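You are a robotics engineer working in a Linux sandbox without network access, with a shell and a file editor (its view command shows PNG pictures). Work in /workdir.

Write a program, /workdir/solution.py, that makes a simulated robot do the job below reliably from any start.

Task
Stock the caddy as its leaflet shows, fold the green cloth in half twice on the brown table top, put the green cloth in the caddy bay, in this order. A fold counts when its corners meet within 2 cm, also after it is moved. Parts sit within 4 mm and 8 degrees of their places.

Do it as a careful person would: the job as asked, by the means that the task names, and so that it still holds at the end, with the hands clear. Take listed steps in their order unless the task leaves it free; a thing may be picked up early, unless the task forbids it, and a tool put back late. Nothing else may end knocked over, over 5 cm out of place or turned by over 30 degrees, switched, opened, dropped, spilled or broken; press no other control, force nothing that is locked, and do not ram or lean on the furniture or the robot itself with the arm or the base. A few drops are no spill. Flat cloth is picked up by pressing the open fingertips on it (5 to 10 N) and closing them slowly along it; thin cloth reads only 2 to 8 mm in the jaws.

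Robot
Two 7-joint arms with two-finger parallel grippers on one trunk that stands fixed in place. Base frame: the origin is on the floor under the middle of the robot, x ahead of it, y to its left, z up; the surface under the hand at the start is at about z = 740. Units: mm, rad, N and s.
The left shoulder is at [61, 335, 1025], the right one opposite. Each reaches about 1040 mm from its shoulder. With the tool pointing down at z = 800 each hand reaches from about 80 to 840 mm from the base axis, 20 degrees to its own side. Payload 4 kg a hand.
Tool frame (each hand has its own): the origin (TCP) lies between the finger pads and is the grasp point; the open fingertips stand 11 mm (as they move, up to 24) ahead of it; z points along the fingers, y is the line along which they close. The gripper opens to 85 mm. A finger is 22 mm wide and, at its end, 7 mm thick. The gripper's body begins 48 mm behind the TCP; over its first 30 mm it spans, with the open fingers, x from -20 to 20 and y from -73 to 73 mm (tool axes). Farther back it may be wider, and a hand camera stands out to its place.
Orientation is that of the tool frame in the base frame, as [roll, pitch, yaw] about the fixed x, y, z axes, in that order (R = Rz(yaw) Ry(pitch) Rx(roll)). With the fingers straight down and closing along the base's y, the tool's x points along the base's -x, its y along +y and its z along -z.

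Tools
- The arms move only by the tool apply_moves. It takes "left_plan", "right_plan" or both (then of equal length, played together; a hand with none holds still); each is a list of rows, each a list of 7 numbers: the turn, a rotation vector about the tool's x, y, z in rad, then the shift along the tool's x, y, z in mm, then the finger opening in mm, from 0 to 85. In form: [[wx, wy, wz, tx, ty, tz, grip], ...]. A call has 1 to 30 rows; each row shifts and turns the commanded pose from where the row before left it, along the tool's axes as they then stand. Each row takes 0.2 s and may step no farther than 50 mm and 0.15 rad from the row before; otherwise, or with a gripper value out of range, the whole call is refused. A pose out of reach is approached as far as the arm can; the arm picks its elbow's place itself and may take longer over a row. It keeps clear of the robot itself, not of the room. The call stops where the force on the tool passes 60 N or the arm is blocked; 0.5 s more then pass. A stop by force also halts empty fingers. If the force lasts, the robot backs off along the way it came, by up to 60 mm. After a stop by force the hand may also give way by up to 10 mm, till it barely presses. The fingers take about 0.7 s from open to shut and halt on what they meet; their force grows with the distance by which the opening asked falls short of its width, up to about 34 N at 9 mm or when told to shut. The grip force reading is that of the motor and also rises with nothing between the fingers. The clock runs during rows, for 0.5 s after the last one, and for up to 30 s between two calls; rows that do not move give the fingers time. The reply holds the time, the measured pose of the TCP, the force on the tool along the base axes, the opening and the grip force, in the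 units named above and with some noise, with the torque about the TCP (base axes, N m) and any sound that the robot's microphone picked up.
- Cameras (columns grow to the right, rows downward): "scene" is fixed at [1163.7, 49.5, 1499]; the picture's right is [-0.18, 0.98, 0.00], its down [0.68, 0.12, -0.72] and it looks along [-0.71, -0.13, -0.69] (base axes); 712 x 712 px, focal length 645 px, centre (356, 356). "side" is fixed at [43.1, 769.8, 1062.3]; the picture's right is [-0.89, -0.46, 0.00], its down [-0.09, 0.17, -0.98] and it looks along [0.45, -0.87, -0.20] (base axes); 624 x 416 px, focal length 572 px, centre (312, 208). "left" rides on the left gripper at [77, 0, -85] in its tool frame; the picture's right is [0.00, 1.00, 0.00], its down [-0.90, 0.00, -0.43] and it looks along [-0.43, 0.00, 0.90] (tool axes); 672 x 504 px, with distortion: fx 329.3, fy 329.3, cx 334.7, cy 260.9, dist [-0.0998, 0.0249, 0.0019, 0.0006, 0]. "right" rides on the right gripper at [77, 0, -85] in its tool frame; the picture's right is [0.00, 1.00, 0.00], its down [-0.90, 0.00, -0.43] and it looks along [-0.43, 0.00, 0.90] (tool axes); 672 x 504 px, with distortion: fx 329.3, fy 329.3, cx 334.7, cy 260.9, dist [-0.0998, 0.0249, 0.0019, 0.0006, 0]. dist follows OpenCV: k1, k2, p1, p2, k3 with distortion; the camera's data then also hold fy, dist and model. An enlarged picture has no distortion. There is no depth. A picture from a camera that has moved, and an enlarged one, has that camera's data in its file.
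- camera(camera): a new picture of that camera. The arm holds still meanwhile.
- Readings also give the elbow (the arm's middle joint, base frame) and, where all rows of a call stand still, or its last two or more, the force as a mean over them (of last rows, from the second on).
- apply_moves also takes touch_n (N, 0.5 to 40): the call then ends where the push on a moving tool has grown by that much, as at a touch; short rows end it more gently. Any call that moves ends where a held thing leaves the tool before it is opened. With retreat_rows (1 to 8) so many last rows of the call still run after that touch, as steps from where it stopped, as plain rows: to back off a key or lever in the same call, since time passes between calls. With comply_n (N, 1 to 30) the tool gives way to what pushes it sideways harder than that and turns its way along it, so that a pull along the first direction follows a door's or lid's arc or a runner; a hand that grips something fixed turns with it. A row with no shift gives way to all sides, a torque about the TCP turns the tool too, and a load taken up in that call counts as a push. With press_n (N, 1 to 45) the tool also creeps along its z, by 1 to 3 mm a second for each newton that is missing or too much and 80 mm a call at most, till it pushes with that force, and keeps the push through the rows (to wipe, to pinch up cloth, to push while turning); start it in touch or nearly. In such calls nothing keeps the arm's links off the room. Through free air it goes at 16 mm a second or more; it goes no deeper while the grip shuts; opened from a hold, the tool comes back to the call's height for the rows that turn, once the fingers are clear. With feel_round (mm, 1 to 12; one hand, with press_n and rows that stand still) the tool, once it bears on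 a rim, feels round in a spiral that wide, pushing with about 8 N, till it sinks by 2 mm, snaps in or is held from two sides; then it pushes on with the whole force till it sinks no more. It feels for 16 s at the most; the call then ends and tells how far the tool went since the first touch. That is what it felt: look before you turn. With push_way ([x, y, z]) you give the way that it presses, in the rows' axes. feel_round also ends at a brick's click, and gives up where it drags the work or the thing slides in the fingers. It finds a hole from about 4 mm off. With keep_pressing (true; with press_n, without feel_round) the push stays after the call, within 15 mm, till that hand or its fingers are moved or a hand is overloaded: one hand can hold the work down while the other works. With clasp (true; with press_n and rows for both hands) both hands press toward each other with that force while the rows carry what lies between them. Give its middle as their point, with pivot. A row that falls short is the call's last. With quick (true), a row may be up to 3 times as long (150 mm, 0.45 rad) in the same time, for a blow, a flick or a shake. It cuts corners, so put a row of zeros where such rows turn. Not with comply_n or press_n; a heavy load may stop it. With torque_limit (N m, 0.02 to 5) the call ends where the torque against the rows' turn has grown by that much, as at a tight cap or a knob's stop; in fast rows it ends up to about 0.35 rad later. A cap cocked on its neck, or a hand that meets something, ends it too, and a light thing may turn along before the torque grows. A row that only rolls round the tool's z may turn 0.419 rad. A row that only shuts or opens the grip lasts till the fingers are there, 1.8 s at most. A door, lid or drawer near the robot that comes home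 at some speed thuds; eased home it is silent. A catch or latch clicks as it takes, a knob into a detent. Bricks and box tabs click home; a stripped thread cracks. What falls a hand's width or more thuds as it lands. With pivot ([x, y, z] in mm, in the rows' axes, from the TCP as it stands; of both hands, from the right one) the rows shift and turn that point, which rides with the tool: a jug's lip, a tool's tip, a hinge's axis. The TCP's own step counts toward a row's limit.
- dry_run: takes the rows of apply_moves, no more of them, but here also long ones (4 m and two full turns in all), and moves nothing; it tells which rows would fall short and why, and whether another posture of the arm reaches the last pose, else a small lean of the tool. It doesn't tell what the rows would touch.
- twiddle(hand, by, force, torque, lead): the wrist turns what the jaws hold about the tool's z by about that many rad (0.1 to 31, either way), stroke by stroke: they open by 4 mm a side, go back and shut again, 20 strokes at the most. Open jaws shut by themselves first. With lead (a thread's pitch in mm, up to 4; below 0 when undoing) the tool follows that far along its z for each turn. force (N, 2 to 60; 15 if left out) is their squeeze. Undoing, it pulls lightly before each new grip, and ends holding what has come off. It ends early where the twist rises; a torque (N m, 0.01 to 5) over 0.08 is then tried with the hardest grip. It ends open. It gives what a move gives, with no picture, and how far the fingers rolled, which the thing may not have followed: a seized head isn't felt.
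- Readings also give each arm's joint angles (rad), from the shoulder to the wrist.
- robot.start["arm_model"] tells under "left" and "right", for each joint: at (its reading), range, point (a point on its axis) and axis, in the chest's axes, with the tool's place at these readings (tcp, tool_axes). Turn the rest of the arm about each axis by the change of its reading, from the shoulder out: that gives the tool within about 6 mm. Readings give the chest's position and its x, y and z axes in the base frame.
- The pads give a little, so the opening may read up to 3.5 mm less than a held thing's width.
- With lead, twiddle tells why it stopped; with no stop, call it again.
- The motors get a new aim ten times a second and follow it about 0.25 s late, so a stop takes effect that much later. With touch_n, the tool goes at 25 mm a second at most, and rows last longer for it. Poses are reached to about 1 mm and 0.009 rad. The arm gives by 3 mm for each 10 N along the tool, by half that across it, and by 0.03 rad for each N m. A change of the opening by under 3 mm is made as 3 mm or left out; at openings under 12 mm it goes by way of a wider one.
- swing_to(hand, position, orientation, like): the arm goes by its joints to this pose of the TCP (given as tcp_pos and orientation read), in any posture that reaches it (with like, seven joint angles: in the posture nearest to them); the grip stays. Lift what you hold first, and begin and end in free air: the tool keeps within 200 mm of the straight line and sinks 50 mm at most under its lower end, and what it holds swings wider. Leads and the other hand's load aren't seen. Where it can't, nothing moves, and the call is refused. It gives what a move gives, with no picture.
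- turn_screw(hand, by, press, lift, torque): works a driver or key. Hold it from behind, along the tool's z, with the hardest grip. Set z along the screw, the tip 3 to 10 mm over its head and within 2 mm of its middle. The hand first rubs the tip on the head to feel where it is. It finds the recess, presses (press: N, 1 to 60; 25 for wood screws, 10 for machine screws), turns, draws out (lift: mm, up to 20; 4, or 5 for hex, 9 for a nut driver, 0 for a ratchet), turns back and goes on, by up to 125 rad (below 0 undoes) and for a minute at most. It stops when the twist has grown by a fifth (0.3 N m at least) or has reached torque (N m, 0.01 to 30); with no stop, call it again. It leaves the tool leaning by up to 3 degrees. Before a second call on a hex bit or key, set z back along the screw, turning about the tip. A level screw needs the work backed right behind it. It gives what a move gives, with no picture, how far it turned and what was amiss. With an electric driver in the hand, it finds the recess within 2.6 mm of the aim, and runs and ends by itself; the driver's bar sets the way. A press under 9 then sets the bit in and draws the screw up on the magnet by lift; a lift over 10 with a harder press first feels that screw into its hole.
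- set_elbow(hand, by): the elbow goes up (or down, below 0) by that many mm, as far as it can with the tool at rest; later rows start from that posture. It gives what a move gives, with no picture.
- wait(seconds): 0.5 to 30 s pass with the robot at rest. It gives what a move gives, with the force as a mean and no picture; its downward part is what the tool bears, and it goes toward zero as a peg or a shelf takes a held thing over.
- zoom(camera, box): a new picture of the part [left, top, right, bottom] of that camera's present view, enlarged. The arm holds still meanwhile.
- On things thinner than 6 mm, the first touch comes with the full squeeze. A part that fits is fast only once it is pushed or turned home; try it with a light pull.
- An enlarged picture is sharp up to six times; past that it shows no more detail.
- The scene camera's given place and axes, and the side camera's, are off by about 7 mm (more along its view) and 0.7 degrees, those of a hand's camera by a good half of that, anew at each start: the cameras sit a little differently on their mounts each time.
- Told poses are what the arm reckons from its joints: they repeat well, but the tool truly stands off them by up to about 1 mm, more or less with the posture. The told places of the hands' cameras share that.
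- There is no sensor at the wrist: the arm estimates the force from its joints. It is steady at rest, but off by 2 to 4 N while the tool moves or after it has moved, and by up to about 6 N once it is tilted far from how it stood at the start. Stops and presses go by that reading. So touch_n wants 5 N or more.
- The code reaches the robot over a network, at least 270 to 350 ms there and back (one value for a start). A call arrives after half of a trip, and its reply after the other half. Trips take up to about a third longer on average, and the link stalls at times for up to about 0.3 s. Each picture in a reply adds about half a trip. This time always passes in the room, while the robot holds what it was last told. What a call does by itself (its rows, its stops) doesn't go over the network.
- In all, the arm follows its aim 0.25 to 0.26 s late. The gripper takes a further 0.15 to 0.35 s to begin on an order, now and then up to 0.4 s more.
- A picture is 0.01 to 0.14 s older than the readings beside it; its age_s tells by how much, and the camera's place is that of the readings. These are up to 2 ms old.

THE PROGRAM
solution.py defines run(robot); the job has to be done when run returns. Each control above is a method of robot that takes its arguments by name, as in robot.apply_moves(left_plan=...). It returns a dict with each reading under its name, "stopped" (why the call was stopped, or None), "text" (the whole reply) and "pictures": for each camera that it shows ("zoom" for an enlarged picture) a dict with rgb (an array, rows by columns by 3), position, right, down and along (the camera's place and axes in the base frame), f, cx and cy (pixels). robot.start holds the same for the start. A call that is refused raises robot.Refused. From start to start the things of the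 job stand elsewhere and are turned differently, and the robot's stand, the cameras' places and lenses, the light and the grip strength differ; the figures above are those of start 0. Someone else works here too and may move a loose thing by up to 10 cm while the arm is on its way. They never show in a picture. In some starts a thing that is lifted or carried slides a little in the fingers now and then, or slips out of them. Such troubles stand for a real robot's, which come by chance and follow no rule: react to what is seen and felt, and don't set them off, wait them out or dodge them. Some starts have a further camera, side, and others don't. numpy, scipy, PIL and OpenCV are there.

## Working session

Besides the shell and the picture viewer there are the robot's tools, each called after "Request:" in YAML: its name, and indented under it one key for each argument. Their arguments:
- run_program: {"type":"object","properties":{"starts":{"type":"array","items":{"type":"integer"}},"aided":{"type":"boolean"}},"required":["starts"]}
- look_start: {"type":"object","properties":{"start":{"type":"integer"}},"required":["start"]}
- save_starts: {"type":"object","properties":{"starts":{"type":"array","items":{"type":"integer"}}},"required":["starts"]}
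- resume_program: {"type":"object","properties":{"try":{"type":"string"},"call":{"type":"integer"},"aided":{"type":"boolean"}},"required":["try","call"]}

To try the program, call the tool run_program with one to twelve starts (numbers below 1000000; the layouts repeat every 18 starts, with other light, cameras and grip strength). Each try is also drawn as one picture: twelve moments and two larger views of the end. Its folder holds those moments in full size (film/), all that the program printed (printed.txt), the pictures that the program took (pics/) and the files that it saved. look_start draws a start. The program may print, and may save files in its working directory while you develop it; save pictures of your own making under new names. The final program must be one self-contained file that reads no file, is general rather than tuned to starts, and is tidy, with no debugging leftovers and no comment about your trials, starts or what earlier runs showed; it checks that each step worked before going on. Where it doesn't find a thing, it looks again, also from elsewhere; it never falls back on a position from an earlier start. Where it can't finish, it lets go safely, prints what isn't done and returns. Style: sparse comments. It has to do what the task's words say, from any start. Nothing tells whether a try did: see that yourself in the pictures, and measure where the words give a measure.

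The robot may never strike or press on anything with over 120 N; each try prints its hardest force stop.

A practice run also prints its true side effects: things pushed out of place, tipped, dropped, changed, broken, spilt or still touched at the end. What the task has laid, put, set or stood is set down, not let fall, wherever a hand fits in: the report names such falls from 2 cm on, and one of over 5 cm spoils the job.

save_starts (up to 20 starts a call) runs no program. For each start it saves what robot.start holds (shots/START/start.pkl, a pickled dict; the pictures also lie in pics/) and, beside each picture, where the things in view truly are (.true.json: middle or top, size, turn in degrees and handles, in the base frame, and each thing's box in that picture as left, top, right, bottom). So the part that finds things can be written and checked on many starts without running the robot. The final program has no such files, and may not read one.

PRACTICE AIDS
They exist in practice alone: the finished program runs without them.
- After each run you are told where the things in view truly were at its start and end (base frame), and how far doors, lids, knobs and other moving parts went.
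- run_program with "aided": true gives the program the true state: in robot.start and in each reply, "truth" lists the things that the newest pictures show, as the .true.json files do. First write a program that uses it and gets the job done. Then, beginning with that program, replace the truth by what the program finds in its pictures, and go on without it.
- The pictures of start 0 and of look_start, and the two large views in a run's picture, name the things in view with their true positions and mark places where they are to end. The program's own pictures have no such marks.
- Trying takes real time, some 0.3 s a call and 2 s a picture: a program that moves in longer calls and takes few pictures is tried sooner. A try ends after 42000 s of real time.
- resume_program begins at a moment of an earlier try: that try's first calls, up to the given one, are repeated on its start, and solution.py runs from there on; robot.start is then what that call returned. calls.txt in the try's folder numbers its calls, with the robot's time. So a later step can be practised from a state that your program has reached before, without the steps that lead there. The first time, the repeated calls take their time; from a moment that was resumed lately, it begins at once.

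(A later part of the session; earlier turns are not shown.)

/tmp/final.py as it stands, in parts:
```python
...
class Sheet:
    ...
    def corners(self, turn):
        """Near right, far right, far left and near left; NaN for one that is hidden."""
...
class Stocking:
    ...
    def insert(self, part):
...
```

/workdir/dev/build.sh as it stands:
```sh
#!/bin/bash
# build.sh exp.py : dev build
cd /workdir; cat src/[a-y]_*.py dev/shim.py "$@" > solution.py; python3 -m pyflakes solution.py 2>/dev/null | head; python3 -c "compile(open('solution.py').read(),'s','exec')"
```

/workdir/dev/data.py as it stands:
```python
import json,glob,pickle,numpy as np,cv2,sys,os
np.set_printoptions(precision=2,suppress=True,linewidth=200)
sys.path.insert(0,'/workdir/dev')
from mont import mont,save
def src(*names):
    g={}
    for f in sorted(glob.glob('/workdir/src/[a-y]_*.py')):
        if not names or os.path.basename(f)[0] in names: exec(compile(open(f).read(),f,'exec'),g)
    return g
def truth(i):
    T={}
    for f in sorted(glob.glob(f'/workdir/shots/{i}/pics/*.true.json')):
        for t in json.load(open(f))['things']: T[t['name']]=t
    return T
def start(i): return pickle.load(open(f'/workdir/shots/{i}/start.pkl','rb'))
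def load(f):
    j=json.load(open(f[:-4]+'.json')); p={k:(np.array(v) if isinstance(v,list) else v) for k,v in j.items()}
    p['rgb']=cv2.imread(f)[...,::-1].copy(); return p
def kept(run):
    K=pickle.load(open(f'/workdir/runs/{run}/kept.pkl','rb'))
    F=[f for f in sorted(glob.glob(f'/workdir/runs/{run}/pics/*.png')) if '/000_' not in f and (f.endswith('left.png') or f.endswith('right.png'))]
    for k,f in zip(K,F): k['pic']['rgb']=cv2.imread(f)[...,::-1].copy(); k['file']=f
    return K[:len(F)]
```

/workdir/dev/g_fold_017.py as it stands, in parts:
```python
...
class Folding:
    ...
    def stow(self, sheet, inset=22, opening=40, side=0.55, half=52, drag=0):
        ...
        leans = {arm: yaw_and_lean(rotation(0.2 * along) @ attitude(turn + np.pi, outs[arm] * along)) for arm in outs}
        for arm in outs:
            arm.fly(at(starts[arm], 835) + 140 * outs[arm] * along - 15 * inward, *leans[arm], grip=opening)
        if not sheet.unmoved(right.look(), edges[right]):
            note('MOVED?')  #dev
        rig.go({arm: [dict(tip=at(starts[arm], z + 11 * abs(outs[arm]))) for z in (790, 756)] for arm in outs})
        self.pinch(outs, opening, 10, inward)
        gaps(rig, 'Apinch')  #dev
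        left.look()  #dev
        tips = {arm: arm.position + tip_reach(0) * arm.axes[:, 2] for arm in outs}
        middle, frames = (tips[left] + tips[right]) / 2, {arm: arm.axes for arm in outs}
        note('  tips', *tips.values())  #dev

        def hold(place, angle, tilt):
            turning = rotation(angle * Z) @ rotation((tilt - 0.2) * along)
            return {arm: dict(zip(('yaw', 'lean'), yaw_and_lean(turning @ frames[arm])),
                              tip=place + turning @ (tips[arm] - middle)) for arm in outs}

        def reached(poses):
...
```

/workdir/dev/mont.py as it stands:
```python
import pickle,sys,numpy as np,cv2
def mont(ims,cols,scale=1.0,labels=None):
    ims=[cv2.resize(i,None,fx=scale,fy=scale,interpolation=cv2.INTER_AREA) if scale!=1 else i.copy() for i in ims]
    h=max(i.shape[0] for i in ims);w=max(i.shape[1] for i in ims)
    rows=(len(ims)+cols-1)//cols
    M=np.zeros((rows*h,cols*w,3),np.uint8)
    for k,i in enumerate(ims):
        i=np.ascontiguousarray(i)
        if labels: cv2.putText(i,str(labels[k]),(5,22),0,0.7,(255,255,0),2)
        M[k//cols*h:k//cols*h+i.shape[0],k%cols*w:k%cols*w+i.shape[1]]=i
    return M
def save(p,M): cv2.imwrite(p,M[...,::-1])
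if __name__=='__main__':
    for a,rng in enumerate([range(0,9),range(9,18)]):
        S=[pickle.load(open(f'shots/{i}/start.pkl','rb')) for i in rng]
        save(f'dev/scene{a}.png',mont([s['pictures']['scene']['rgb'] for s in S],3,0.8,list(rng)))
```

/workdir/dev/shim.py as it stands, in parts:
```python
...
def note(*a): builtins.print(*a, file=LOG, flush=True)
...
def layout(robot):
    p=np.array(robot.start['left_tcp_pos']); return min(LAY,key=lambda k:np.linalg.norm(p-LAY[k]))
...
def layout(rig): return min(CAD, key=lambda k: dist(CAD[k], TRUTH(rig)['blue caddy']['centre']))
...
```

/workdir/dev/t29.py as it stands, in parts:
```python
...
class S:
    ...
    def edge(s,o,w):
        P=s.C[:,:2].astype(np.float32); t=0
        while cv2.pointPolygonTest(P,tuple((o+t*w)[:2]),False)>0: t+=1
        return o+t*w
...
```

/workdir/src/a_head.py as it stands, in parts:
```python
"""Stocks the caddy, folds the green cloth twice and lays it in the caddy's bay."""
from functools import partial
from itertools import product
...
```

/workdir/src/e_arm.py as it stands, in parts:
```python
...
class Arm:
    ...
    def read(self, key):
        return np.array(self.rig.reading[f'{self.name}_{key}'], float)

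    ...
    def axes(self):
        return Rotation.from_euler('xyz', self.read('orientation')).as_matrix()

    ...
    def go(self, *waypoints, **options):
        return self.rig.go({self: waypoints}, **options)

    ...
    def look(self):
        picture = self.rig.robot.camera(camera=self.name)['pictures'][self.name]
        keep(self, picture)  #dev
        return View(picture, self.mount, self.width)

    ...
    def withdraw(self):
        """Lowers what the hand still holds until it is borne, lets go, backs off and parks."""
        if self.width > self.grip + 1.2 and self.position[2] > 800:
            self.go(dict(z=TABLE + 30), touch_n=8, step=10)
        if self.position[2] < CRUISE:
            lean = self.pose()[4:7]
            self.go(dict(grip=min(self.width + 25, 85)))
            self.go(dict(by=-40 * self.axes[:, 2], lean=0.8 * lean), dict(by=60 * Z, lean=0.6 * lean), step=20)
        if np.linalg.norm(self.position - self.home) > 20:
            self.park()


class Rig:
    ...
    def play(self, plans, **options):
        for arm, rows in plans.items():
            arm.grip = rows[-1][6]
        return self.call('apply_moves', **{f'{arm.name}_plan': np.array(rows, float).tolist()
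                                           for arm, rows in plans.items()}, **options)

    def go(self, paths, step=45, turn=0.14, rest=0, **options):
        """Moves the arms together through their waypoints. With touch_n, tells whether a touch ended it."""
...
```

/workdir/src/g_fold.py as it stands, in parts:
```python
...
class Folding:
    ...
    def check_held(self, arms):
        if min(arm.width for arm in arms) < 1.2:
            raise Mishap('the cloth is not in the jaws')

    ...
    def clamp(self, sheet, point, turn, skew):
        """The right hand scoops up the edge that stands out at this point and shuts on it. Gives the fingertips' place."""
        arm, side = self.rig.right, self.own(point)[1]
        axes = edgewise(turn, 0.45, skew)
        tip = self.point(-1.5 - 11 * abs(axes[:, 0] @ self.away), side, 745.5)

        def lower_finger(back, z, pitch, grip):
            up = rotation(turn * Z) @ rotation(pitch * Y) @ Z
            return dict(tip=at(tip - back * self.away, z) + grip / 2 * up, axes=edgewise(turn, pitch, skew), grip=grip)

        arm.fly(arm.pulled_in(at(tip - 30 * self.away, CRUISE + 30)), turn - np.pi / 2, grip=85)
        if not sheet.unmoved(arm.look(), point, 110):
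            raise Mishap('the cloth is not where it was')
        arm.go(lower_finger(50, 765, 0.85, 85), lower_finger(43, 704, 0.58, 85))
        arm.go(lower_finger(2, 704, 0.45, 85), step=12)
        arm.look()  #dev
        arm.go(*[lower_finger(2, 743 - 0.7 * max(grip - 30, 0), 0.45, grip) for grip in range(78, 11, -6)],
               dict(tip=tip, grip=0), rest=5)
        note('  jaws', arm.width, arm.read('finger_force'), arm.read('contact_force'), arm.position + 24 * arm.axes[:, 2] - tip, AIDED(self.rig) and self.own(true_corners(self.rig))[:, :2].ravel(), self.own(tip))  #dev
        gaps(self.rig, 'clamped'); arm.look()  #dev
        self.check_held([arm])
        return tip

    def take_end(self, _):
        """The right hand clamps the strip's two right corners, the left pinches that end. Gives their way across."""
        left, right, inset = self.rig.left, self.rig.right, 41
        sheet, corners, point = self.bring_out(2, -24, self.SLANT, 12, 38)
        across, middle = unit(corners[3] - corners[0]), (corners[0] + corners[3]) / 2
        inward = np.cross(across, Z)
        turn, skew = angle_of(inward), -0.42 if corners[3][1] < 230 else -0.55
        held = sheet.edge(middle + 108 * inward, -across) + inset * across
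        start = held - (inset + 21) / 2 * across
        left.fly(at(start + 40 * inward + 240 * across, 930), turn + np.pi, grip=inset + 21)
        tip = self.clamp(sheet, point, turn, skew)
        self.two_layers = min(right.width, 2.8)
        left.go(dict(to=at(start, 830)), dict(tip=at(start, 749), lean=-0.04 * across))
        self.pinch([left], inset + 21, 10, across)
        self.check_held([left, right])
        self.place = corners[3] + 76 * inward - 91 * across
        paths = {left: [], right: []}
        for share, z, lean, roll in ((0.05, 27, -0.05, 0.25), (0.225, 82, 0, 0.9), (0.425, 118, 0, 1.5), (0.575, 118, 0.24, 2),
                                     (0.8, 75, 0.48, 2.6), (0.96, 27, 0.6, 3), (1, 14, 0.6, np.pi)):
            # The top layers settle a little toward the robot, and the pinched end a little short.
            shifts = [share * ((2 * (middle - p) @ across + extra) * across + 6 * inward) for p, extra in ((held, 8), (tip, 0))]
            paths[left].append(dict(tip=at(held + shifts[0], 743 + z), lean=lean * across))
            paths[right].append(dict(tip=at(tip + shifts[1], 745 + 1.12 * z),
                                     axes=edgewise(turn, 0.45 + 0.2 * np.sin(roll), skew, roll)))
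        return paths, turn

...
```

View /workdir/dev/a.png

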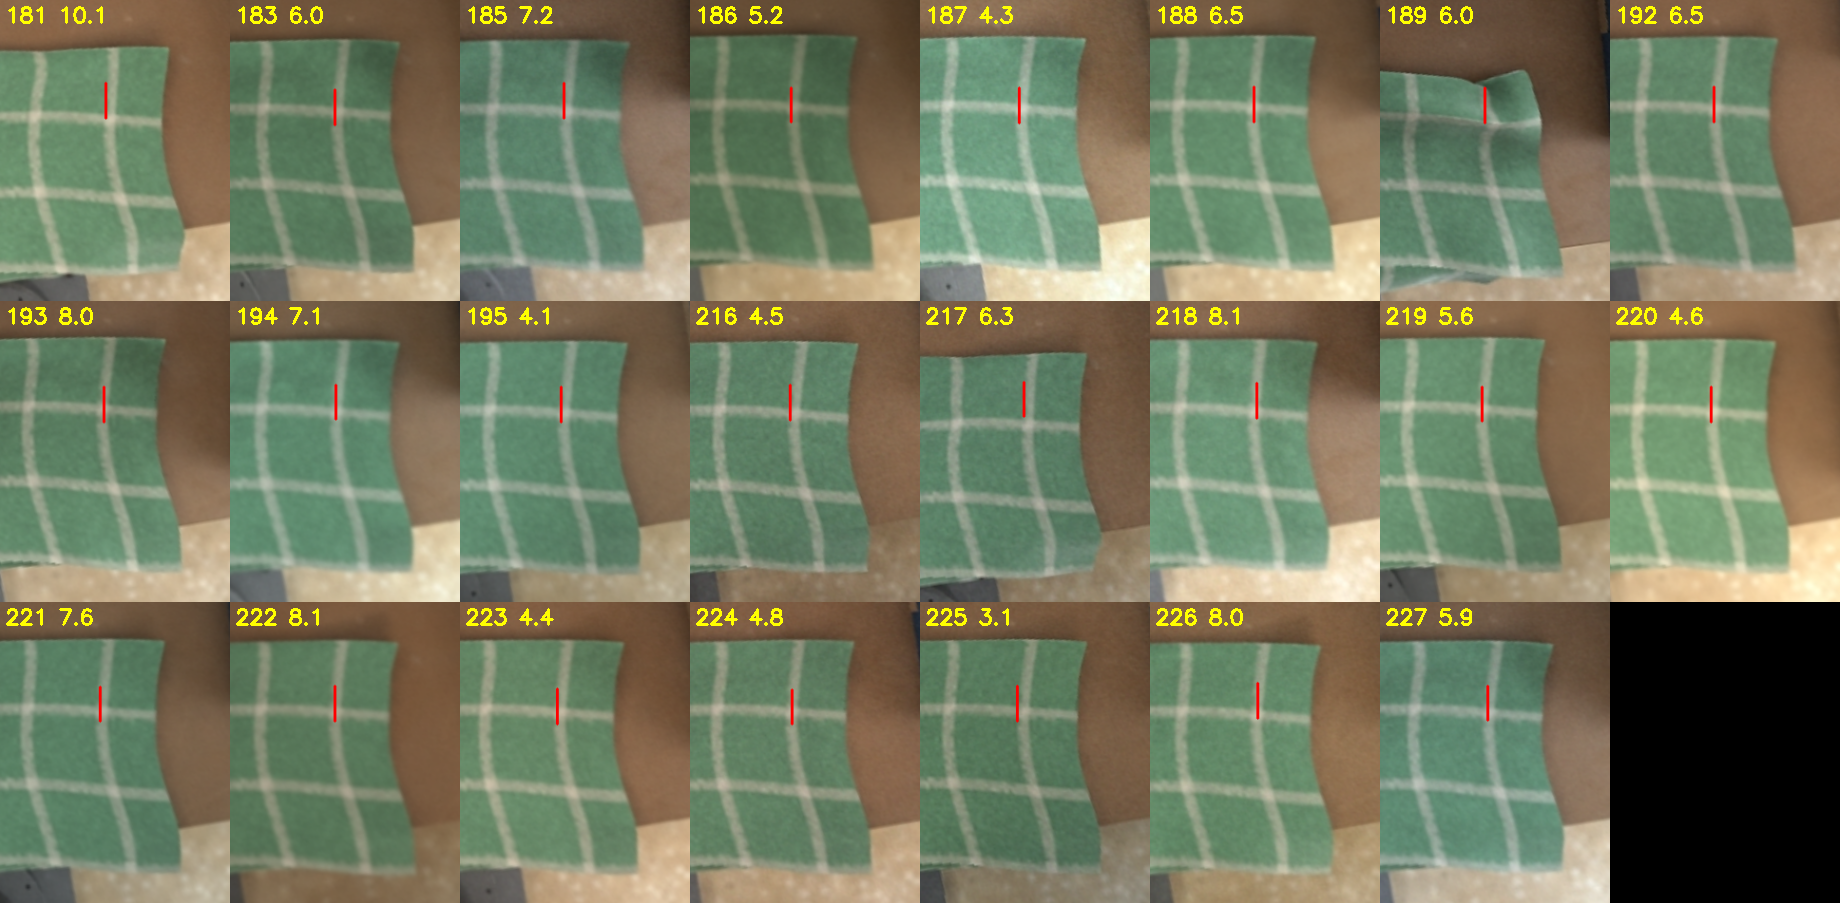

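Request:
resume_program:
  try: "025_start224"
  call: 93
  aided: false

```text
start 224: the program ran to its end; ended at 196 s after 8 calls; force stops 0; side effects: wiping cloth is still touched; picture: runs/028_start224/film.png
truly, at the start (base frame, mm): blue caddy middle [557.0, -333.0, 773.0], turned -90.0 degrees; filler tub middle [455.0, -171.0, 761.0], turned -71.0 degrees; roller sleeve middle [569.0, -161.0, 778.0], turned -18.0 degrees; stain bottle middle [690.0, -114.0, 773.0], turned -45.0 degrees; green cloth middle [534.0, 130.0, 741.0], its own corners [[397.0, -77.0, 741.0], [700.0, -40.0, 741.0], [663.0, 323.0, 741.0], [361.0, 286.0, 741.0]], 100% lying open; brown table top top [680.0, 225.0, 740.0], turned -90.0 degrees; caddy bay top [592.0, -333.0, 746.0], turned -90.0 degrees; leaflet middle [844.0, -114.0, 873.0], turned -90.0 degrees
truly, at the end (base frame, mm): blue caddy middle [557.0, -333.0, 773.0], turned -90.0 degrees; filler tub middle [429.0, -272.0, 767.0], turned -100.0 degrees; roller sleeve middle [429.0, -339.0, 800.0], turned -33.0 degrees; stain bottle middle [429.0, -396.0, 779.0], turned -90.0 degrees; green cloth middle [406.0, -7.0, 746.0], its own corners [[310.0, -178.0, 773.0], [309.0, -173.0, 767.0], [365.0, 177.0, 741.0], [362.0, 171.0, 742.0]], 48% lying open; brown table top top [680.0, 225.0, 740.0], turned -90.0 degrees; caddy bay top [592.0, -333.0, 746.0], turned -90.0 degrees; leaflet middle [844.0, -114.0, 873.0], turned -90.0 degrees
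```

```bash
cd /workdir; cat runs/028*/log.txt; python3 - <<'E'
import sys; sys.path.insert(0,'dev')
from data import *
F=[f for f in sorted(glob.glob('runs/028_start224/pics/*.png')) if 'scene' not in f]
save('dev/a.png',mont([cv2.resize(load(f)['rgb'],(560,460)) for f in F[-6:]],3))
E
```

```text
139.20539832115173
```

View /workdir/dev/a.png

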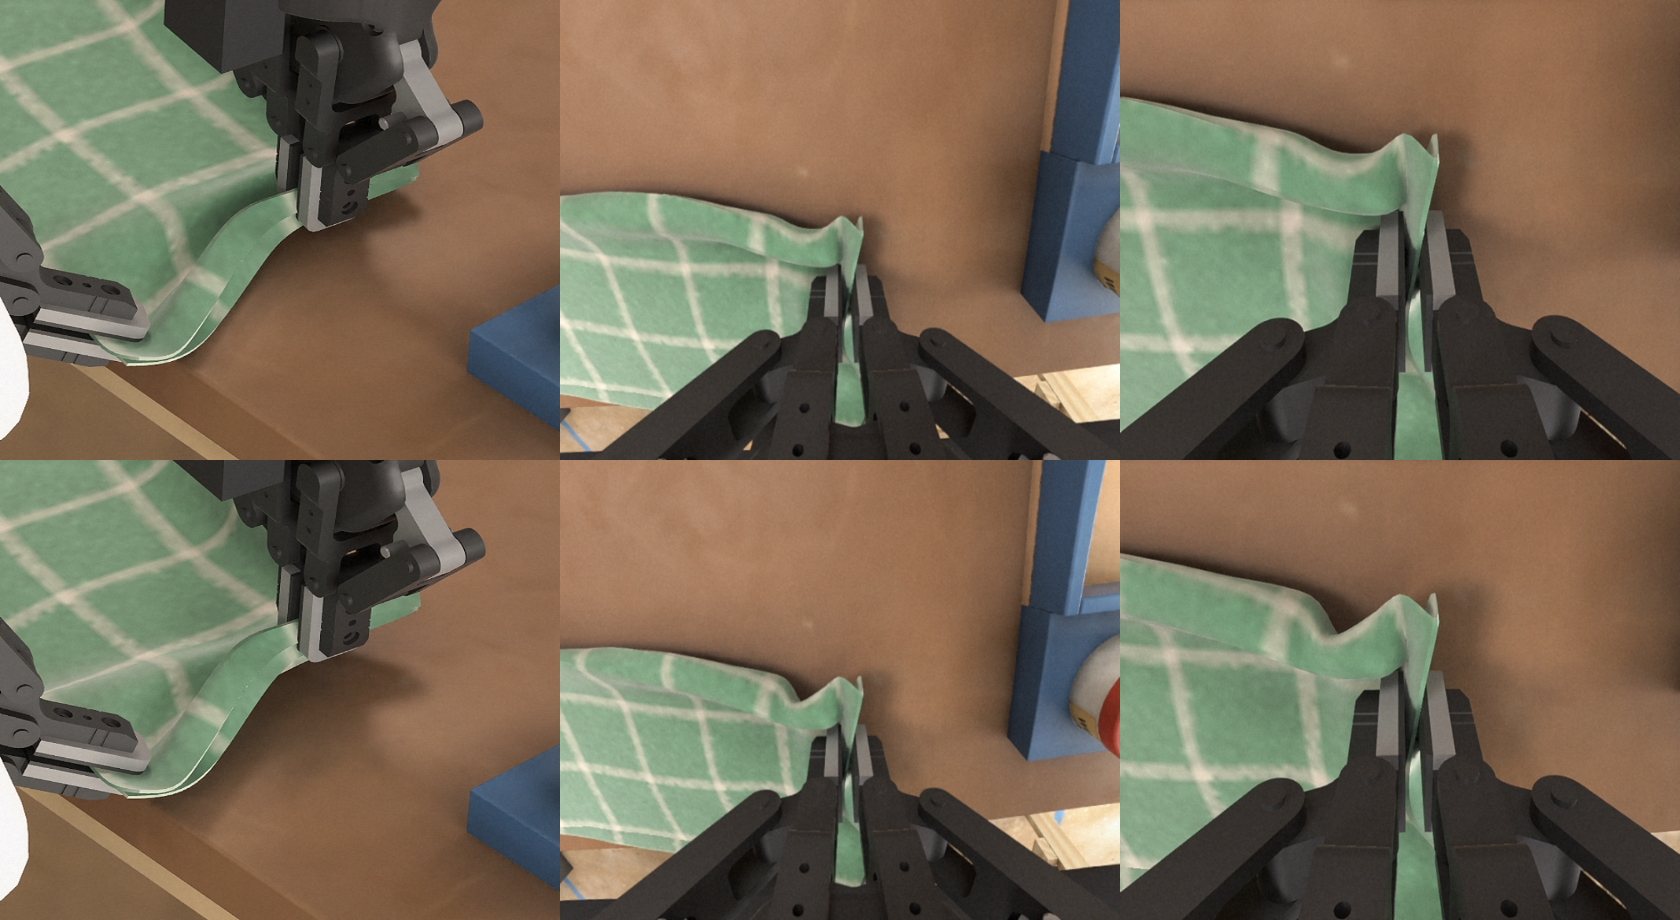

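Request:
resume_program:
  try: "025_start225"
  call: 93
  aided: false

```text
start 225: the program ran to its end; ended at 192 s after 8 calls; force stops 0; side effects: wiping cloth is still touched; picture: runs/029_start225/film.png
truly, at the start (base frame, mm): blue caddy middle [604.0, -321.0, 773.0], turned -92.0 degrees; filler tub middle [782.0, -122.0, 761.0], turned 38.0 degrees; roller sleeve middle [479.0, -118.0, 778.0], turned 3.0 degrees; stain bottle middle [594.0, -117.0, 773.0], turned 131.0 degrees; green cloth middle [594.0, 123.0, 741.0], its own corners [[485.0, -100.0, 741.0], [780.0, -24.0, 741.0], [697.0, 331.0, 741.0], [402.0, 255.0, 741.0]], 100% lying open; brown table top top [730.0, 225.0, 740.0], turned -90.0 degrees; caddy bay top [639.0, -322.0, 746.0], turned -92.0 degrees
truly, at the end (base frame, mm): blue caddy middle [604.0, -321.0, 773.0], turned -92.0 degrees; filler tub middle [479.0, -257.0, 767.0], turned -8.0 degrees; roller sleeve middle [477.0, -324.0, 800.0], turned -28.0 degrees; stain bottle middle [474.0, -379.0, 779.0], turned -155.0 degrees; green cloth middle [456.0, 15.0, 746.0], its own corners [[356.0, -155.0, 769.0], [357.0, -151.0, 767.0], [419.0, 201.0, 741.0], [415.0, 195.0, 742.0]], 49% lying open; brown table top top [730.0, 225.0, 740.0], turned -90.0 degrees; caddy bay top [639.0, -322.0, 746.0], turned -92.0 degrees
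```

```bash
cd /workdir; cat runs/029*/log.txt; python3 - <<'E'
import sys; sys.path.insert(0,'dev')
from data import *
F=[f for f in sorted(glob.glob('runs/029_start225/pics/*.png')) if 'scene' not in f]
save('dev/a.png',mont([cv2.resize(load(f)['rgb'],(560,460)) for f in F[-6:]],3))
E
```

```text
117.99946236610413
```

View /workdir/dev/a.png

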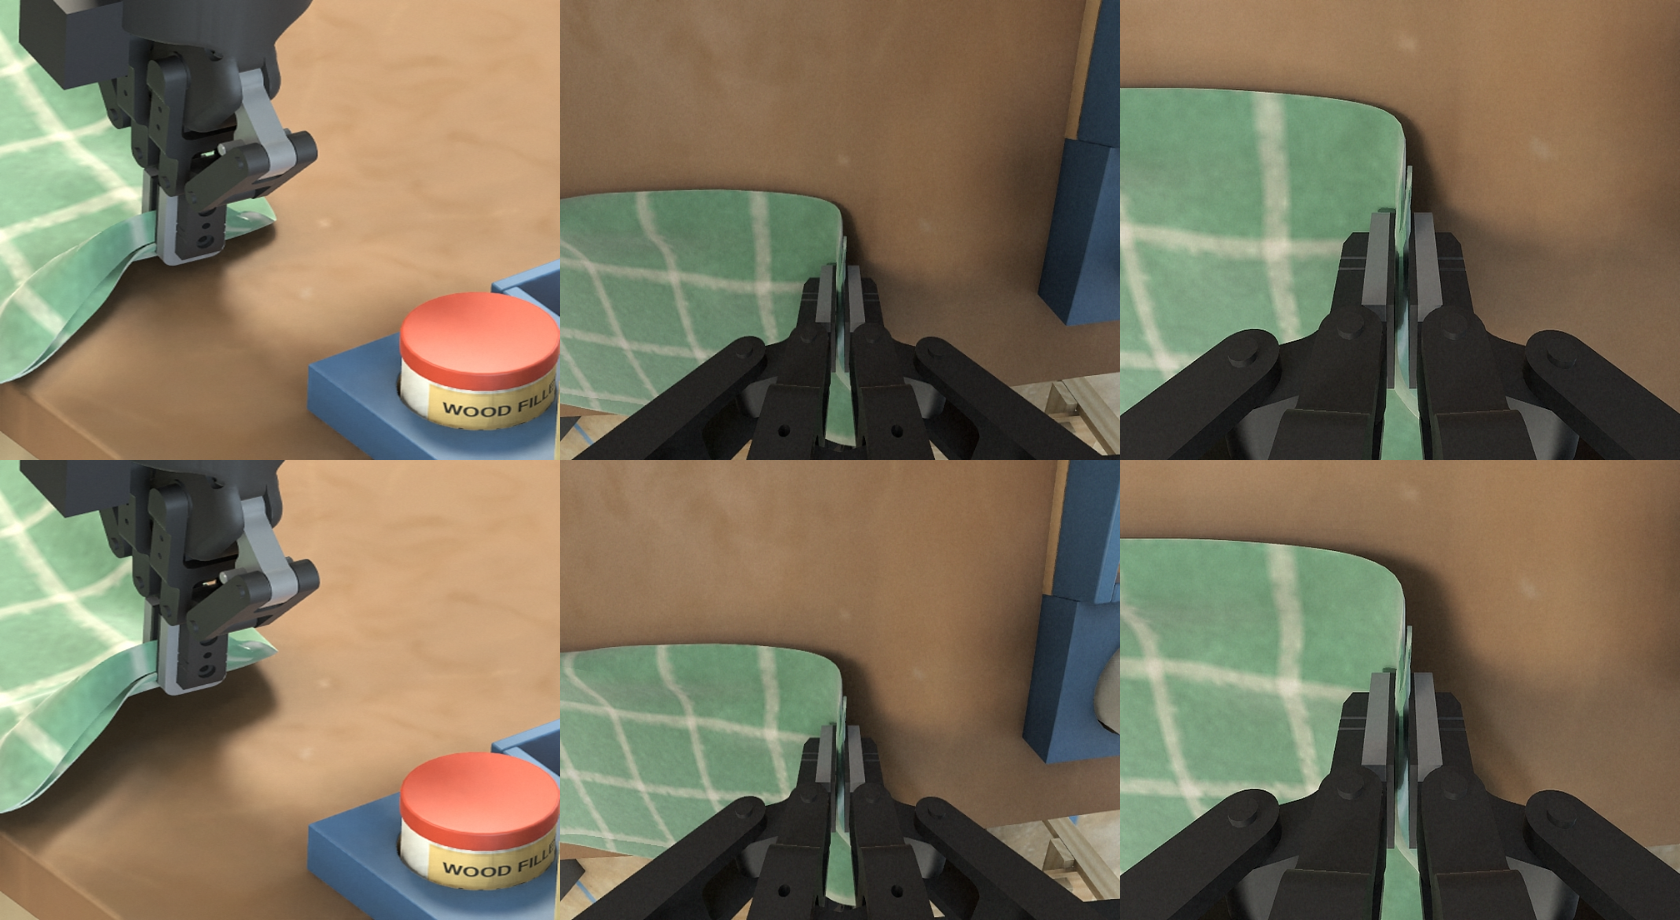

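```bash
cd /workdir && python3 - <<'E'
p='src/g_fold.py'; s=open(p).read()
old=s[s.index("        arm.go(lower_finger(50, 765"):s.index("        note('  jaws'")]
new='''        arm.go(lower_finger(50, 765, 0.85, 85), lower_finger(43, 704, 0.58, 85))
        arm.go(lower_finger(8, 704, 0.45, 85), step=12)
        arm.look()  #dev
        # The finger keeps off the table's lip until it has risen past it.
        arm.go(lower_finger(7, 714, 0.45, 85), lower_finger(3, 720, 0.45, 85),
               *[lower_finger(2, 743 - 0.45 * max(grip - 30, 0), 0.45, grip) for grip in range(78, 11, -6)],
               dict(tip=tip, grip=0), rest=5)
'''
s=s.replace(old,new)
s=s.replace("        held = sheet.edge(middle + 108 * inward, -across) + inset * across\n",
"        held = sheet.edge(sheet.edge(corners[0] + 60 * across + 20 * inward, inward) - VAR['far'] * inward + 100 * across, -across) + inset * across\n")
s=s.replace("        self.check_held([left, right])\n","        left.look()  #dev\n        self.check_held([left, right])\n")
s=s.replace("across + 6 * inward) for p, extra in ((held, 8), (tip, 0))]","across + 5 * inward) for p, extra in ((held, VAR['extra']), (tip, -5))]")
open(p,'w').write(s)
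p='src/e_arm.py'; s=open(p).read()
s=s.replace("""            self.go(dict(grip=min(self.width + 25, 85)))
            self.go(dict(by=-40 * self.axes[:, 2], lean=0.8 * lean), dict(by=60 * Z, lean=0.6 * lean), step=20)
""","""            self.rig.play({self: [[0] * 6 + [min(self.width + 25, 85)]] * 4})
            with suppress(Mishap):
                self.go(dict(by=-40 * self.axes[:, 2], lean=0.8 * lean), dict(by=60 * Z, lean=0.6 * lean), step=20)
""")
open(p,'w').write(s)
p='src/a_head.py'; s=open(p).read()
s=s.replace("from functools import partial","from contextlib import suppress\nfrom functools import partial")
open(p,'w').write(s)
E
cat > dev/x11.py <<'E'
VAR = {}
_run = run
def run(robot):
    k = layout(Rig(robot)); n = LAYS.index(k)
    VAR.update(choose(n)); note('VAR', k, VAR)
    _run(robot)
LAYS = [0, 1, 2, 3, 4, 5, 12, 13, 14, 15, 16, 17]
def choose(n): return dict(far=(31, 20)[n % 2], extra=(6, 15)[n // 2 % 2])
E
dev/build.sh dev/x11.py; sed -n 1,30p dev/t29.py | cut -c1-200
```

```text
# kinematic mock of the cloth part: checks reach and hand-hand distance for all layouts
import sys; sys.path.insert(0,'dev')
from data import *
g=src(); notes=[]; g.update(note=lambda *a:notes.append(a),gaps=lambda *a:None,peek=lambda *a:None,AIDED=lambda r:False); globals().update(g)
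class Rb: pass
VERB=len(sys.argv)>1; WH=[None]; np.set_printoptions(precision=0,suppress=True)
def mock(rig,stat,cad):
    def play(plans,**o):
        for k in range(len(next(iter(plans.values())))):
            for arm,rows in plans.items():
                r=np.array(rows[k],float); A=arm.axes; p=arm.position+A@r[3:6]; A=A@rotation(r[:3]); arm.grip=r[6]; rig.reading[f'{arm.name}_grip_width']=r[6] or 4.5
                assert np.linalg.norm(r[:3])<0.15 and np.linalg.norm(r[3:6])<50 and 0<=r[6]<=85,r
                rig.reading[f'{arm.name}_tcp_pos']=p; rig.reading[f'{arm.name}_orientation']=Rotation.from_matrix(A).as_euler('xyz')
                yaw,lean=yaw_and_lean(A); stat[arm.name]=max(stat.get(arm.name,0),np.linalg.norm(arm.to_wrist(p,lean)))
                if VERB and arm is rig.right and (np.linalg.norm(arm.to_wrist(p,lean))>712 or dist(rig.right.to_wrist(p,lean)+rig.right.shoulder,rig.left.shoulder)<115): print('   R',p,round(np.linalg
                stat['x']=min(stat.get('x',999),(arm.to_wrist(p,lean)+arm.shoulder)[0])
                stat['oll']=min(stat.get('oll',9),np.pi-abs(arm.roll(p,yaw,lean)-np.pi)) if np.linalg.norm(lean)<.7 else stat.get('oll',9); stat['base']=min(stat.get('base',999),dist(rig.right.to_wris
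            pts=[a.position+np.r_[hand_points(a.grip),[(*q[:2],z) for q in 46*ring(12) for z in range(-140,-330,-30)]]@a.axes.T for a in (rig.left,rig.right)]
            D=np.linalg.norm(pts[0][:,None]-pts[1],axis=-1); a_,b_=np.unravel_index(D.argmin(),D.shape)
            if D.min()<stat.get('gap',999) and D.min()<25 and VERB: WH[0]=(round(D.min()),(pts[0][a_]-rig.left.position)@rig.left.axes,(pts[1][b_]-rig.right.position)@rig.right.axes,rig.left.position,
            stat['gap']=min(stat.get('gap',999),D.min())
            P=np.r_[pts[0],pts[1]]; stat['parts']=min(stat.get('parts',999),clearance(P,stat['posts']))
            own=cad.own(P); outside=(abs(own[:,:2])-Caddy.HALF).max(1); inside=np.min([own[:,0]-Caddy.BAY[0],Caddy.BAY[1]-own[:,0],Caddy.BAY[2]-abs(own[:,1])],0)
            stat['wall']=min(stat.get('wall',99),np.max([outside,inside,own[:,2]-770],0).min())
            stat['table']=min(stat.get('table',99),np.maximum(P[:,2]-740,FRONT-P[:,0]).min())
    rig.play=play
class S:
    area=0
    def __init__(s,C,t=0): s.C=np.array(C,float); s.centre=s.C.mean(0); s.t=t
    def edge(s,o,w):
```

Request:
run_program:
  starts: [234,235,236,237,238,239,246,247,248,249,250,251]
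  aided: true

```text
start 234: the program ran to its end; ended at 319 s after 144 calls; force stops 0; side effects: none; picture: runs/030_start234/film.png
truly, at the start (base frame, mm): blue caddy middle [570.0, -308.0, 773.0], turned -90.0 degrees; filler tub middle [717.0, -26.0, 761.0], turned 116.0 degrees; roller sleeve middle [703.0, -115.0, 778.0], turned -26.0 degrees; stain bottle middle [401.0, -156.0, 773.0], turned 150.0 degrees; green cloth middle [547.0, 122.0, 741.0], its own corners [[386.0, -67.0, 741.0], [691.0, -67.0, 741.0], [699.0, 298.0, 741.0], [394.0, 298.0, 741.0]], 100% lying open; brown table top top [680.0, 225.0, 740.0], turned -90.0 degrees; caddy bay top [605.0, -308.0, 746.0], turned -90.0 degrees; white mailer right inner wall middle [490.0, 387.0, 741.0], turned to 0.0 degrees (shut 90.0, open 0.0)
truly, at the end (base frame, mm): blue caddy middle [567.0, -305.0, 773.0], turned -90.0 degrees; filler tub middle [439.0, -247.0, 767.0], turned -75.0 degrees; roller sleeve middle [441.0, -311.0, 800.0], turned -115.0 degrees; stain bottle middle [440.0, -368.0, 779.0], turned 180.0 degrees; green cloth middle [612.0, -310.0, 756.0], its own corners [[686.0, -227.0, 750.0], [676.0, -232.0, 752.0], [684.0, -224.0, 747.0], [679.0, -224.0, 748.0]], 25% lying open; brown table top top [680.0, 225.0, 740.0], turned -90.0 degrees; caddy bay top [602.0, -305.0, 746.0], turned -90.0 degrees; white mailer right front ear middle [405.0, 460.0, 741.0], turned to -0.0 degrees (shut 90.0, open 0.0); white mailer front wall middle [404.0, 570.0, 741.0], turned to 0.0 degrees (shut 90.0, open 0.0); white mailer right outer wall middle [490.0, 452.0, 741.0], turned to -0.0 degrees (shut 90.0, open 0.0); white mailer right wall top middle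 [490.0, 419.0, 741.0], turned to 0.0 degrees (shut 90.0, open 0.0); white mailer middle [490.0, 570.0, 741.0], turned -90.0 degrees; white mailer right inner wall middle [490.0, 387.0, 741.0], turned to 0.0 degrees (shut 90.0, open 0.0); white mailer right back ear middle [574.0, 460.0, 741.0], turned to 0.0 degrees (shut 90.0, open 0.0); white mailer left front ear middle [405.0, 680.0, 741.0], turned to -0.0 degrees (shut 90.0, open 0.0); white mailer back wall middle [576.0, 570.0, 741.0], turned to -0.0 degrees (shut 90.0, open 0.0)
truly, parts that move: white mailer right inner wall turns from 90 (shut) to 0 (open) degrees: 0 at the start, 0 to 0 on the way, 0 at the end; white mailer right front ear turns from 90 (shut) to 0 (open) degrees: -0 at the start, -0 to -0 on the way, -0 at the end; white mailer front wall turns from 90 (shut) to 0 (open) degrees: 0 at the start, 0 to 0 on the way, 0 at the end; white mailer right outer wall turns from 90 (shut) to 0 (open) degrees: -0 at the start, -0 to -0 on the way, -0 at the end; white mailer right wall top turns from 90 (shut) to 0 (open) degrees: 0 at the start, 0 to 0 on the way, 0 at the end; white mailer right back ear turns from 90 (shut) to 0 (open) degrees: 0 at the start, 0 to 0 on the way, 0 at the end; white mailer back wall turns from 90 (shut) to 0 (open) degrees: -0 at the start, -0 to -0 on the way, -0 at the end; white mailer left outer wall turns from 90 (shut) to 0 (open) degrees: -0 at the start, -0 to -0 on the way, -0 at the end

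start 235: the program ran to its end; ended at 310 s after 139 calls; force stops 0; side effects: none; picture: runs/030_start235/film.png
truly, at the start (base frame, mm): blue caddy middle [617.0, -213.0, 773.0], turned -86.0 degrees; filler tub middle [536.0, -36.0, 761.0], turned -29.0 degrees; roller sleeve middle [692.0, -16.0, 778.0], turned 94.0 degrees; stain bottle middle [608.0, -17.0, 773.0], turned 150.0 degrees; green cloth middle [673.0, 227.0, 742.0], its own corners [[555.0, 15.0, 741.0], [810.0, 69.0, 741.0], [796.0, 418.0, 742.0], [495.0, 375.0, 741.0]], 99% lying open; brown table top top [780.0, 325.0, 740.0], turned -90.0 degrees; caddy bay top [652.0, -211.0, 746.0], turned -86.0 degrees; white mailer right inner wall middle [590.0, 487.0, 741.0], turned to 0.0 degrees (shut 90.0, open 0.0); white mailer right wall top middle [590.0, 519.0, 741.0], turned to 0.0 degrees (shut 90.0, open 0.0); white mailer right front ear middle [505.0, 560.0, 741.0], turned to -0.0 degrees (shut 90.0, open 0.0); white mailer right outer wall middle [590.0, 552.0, 741.0], turned to -0.0 degrees (shut 90.0, open 0.0)
truly, at the end (base frame, mm): blue caddy middle [618.0, -213.0, 773.0], turned -86.0 degrees; filler tub middle [486.0, -163.0, 767.0], turned -78.0 degrees; roller sleeve middle [491.0, -229.0, 800.0], turned 69.0 degrees; stain bottle middle [496.0, -285.0, 779.0], turned -146.0 degrees; green cloth middle [659.0, -219.0, 753.0], its own corners [[725.0, -125.0, 750.0], [724.0, -150.0, 753.0], [725.0, -125.0, 747.0], [723.0, -125.0, 748.0]], 27% lying open; brown table top top [780.0, 325.0, 740.0], turned -90.0 degrees; caddy bay top [652.0, -211.0, 746.0], turned -86.0 degrees; white mailer right front ear middle [505.0, 560.0, 741.0], turned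 to -0.0 degrees (shut 90.0, open 0.0); white mailer right inner wall middle [590.0, 487.0, 741.0], turned to 0.0 degrees (shut 90.0, open 0.0); white mailer right wall top middle [590.0, 519.0, 741.0], turned to 0.0 degrees (shut 90.0, open 0.0); white mailer right outer wall middle [590.0, 552.0, 741.0], turned to -0.0 degrees (shut 90.0, open 0.0); white mailer front wall middle [504.0, 670.0, 741.0], turned to 0.0 degrees (shut 90.0, open 0.0); white mailer middle [590.0, 670.0, 741.0], turned -90.0 degrees; white mailer right back ear middle [674.0, 560.0, 741.0], turned to 0.0 degrees (shut 90.0, open 0.0); white mailer left front ear middle [505.0, 780.0, 741.0], turned to -0.0 degrees (shut 90.0, open 0.0); white mailer back wall middle [676.0, 670.0, 741.0], turned to -0.0 degrees (shut 90.0, open 0.0)
truly, parts that move: white mailer right inner wall turns from 90 (shut) to 0 (open) degrees: 0 at the start, 0 to 0 on the way, 0 at the end; white mailer right wall top turns from 90 (shut) to 0 (open) degrees: 0 at the start, 0 to 0 on the way, 0 at the end; white mailer right front ear turns from 90 (shut) to 0 (open) degrees: -0 at the start, -0 to -0 on the way, -0 at the end; white mailer right outer wall turns from 90 (shut) to 0 (open) degrees: -0 at the start, -0 to -0 on the way, -0 at the end; white mailer front wall turns from 90 (shut) to 0 (open) degrees: 0 at the start, 0 to 0 on the way, 0 at the end; white mailer right back ear turns from 90 (shut) to 0 (open) degrees: 0 at the start, 0 to 0 on the way, 0 at the end; white mailer left front ear turns from 90 (shut) to 0 (open) degrees: -0 at the start, -0 to -0 on the way, -0 at the end; white mailer back wall turns from 90 (shut) to 0 (open) degrees: -0 at the start, -0 to -0 on the way, -0 at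 the end

start 236: the program ran to its end; ended at 347 s after 159 calls; force stops 0; side effects: none; picture: runs/030_start236/film.png
truly, at the start (base frame, mm): blue caddy middle [559.0, -338.0, 773.0], turned 87.0 degrees; filler tub middle [486.0, -115.0, 761.0], turned -24.0 degrees; roller sleeve middle [725.0, -141.0, 778.0], turned 81.0 degrees; stain bottle middle [561.0, -146.0, 773.0], turned -150.0 degrees; green cloth middle [531.0, 128.0, 741.0], its own corners [[332.0, -22.0, 741.0], [630.0, -87.0, 741.0], [716.0, 267.0, 741.0], [418.0, 332.0, 741.0]], 100% lying open; brown table top top [680.0, 225.0, 740.0], turned -90.0 degrees; caddy bay top [524.0, -336.0, 746.0], turned 87.0 degrees; white mailer right inner wall middle [490.0, 387.0, 741.0], turned to 0.0 degrees (shut 90.0, open 0.0)
truly, at the end (base frame, mm): blue caddy middle [559.0, -338.0, 773.0], turned 87.0 degrees; filler tub middle [683.0, -404.0, 767.0], turned 177.0 degrees; roller sleeve middle [686.0, -340.0, 800.0], turned 148.0 degrees; stain bottle middle [689.0, -284.0, 779.0], turned 96.0 degrees; green cloth middle [529.0, -344.0, 752.0], its own corners [[612.0, -259.0, 747.0], [601.0, -264.0, 752.0], [607.0, -264.0, 747.0], [600.0, -265.0, 748.0]], 27% lying open; brown table top top [680.0, 225.0, 740.0], turned -90.0 degrees; caddy bay top [524.0, -335.0, 746.0], turned 87.0 degrees; white mailer right front ear middle [405.0, 460.0, 741.0], turned to -0.0 degrees (shut 90.0, open 0.0); white mailer front wall middle [404.0, 570.0, 741.0], turned to 0.0 degrees (shut 90.0, open 0.0); white mailer right outer wall middle [490.0, 452.0, 741.0], turned to -0.0 degrees (shut 90.0, open 0.0); white mailer right wall top middle [490.0, 419.0, 741.0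], turned to 0.0 degrees (shut 90.0, open 0.0); white mailer middle [490.0, 570.0, 741.0], turned -90.0 degrees; white mailer right inner wall middle [490.0, 387.0, 741.0], turned to 0.0 degrees (shut 90.0, open 0.0); white mailer right back ear middle [574.0, 460.0, 741.0], turned to 0.0 degrees (shut 90.0, open 0.0); white mailer left front ear middle [405.0, 680.0, 741.0], turned to -0.0 degrees (shut 90.0, open 0.0); white mailer left outer wall middle [490.0, 688.0, 741.0], turned to -0.0 degrees (shut 90.0, open 0.0)
truly, parts that move: white mailer right inner wall turns from 90 (shut) to 0 (open) degrees: 0 at the start, 0 to 0 on the way, 0 at the end; white mailer right front ear turns from 90 (shut) to 0 (open) degrees: -0 at the start, -0 to -0 on the way, -0 at the end; white mailer front wall turns from 90 (shut) to 0 (open) degrees: 0 at the start, 0 to 0 on the way, 0 at the end; white mailer right outer wall turns from 90 (shut) to 0 (open) degrees: -0 at the start, -0 to -0 on the way, -0 at the end; white mailer right wall top turns from 90 (shut) to 0 (open) degrees: 0 at the start, 0 to 0 on the way, 0 at the end; white mailer right back ear turns from 90 (shut) to 0 (open) degrees: 0 at the start, 0 to 0 on the way, 0 at the end; white mailer left front ear turns from 90 (shut) to 0 (open) degrees: -0 at the start, -0 to -0 on the way, -0 at the end; white mailer back wall turns from 90 (shut) to 0 (open) degrees: -0 at the start, -0 to -0 on the way, -0 at the end

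start 237: the program ran to its end; ended at 306 s after 141 calls; force stops 0; side effects: none; picture: runs/030_start237/film.png
truly, at the start (base frame, mm): blue caddy middle [586.0, -272.0, 773.0], turned 98.0 degrees; filler tub middle [480.0, -79.0, 761.0], turned -69.0 degrees; roller sleeve middle [788.0, -63.0, 778.0], turned -115.0 degrees; stain bottle middle [580.0, -102.0, 773.0], turned 115.0 degrees; green cloth middle [553.0, 152.0, 741.0], its own corners [[400.0, -44.0, 741.0], [705.0, -30.0, 741.0], [697.0, 334.0, 741.0], [393.0, 321.0, 741.0]], 100% lying open; brown table top top [730.0, 275.0, 740.0], turned -90.0 degrees; caddy bay top [551.0, -276.0, 746.0], turned 98.0 degrees; white mailer right inner wall middle [540.0, 437.0, 741.0], turned to 0.0 degrees (shut 90.0, open 0.0); white mailer right wall top middle [540.0, 469.0, 741.0], turned to 0.0 degrees (shut 90.0, open 0.0); white mailer right outer wall middle [540.0, 502.0, 741.0], turned to -0.0 degrees (shut 90.0, open 0.0); white mailer right front ear middle [455.0, 510.0, 741.0], turned to -0.0 degrees (shut 90.0, open 0.0)
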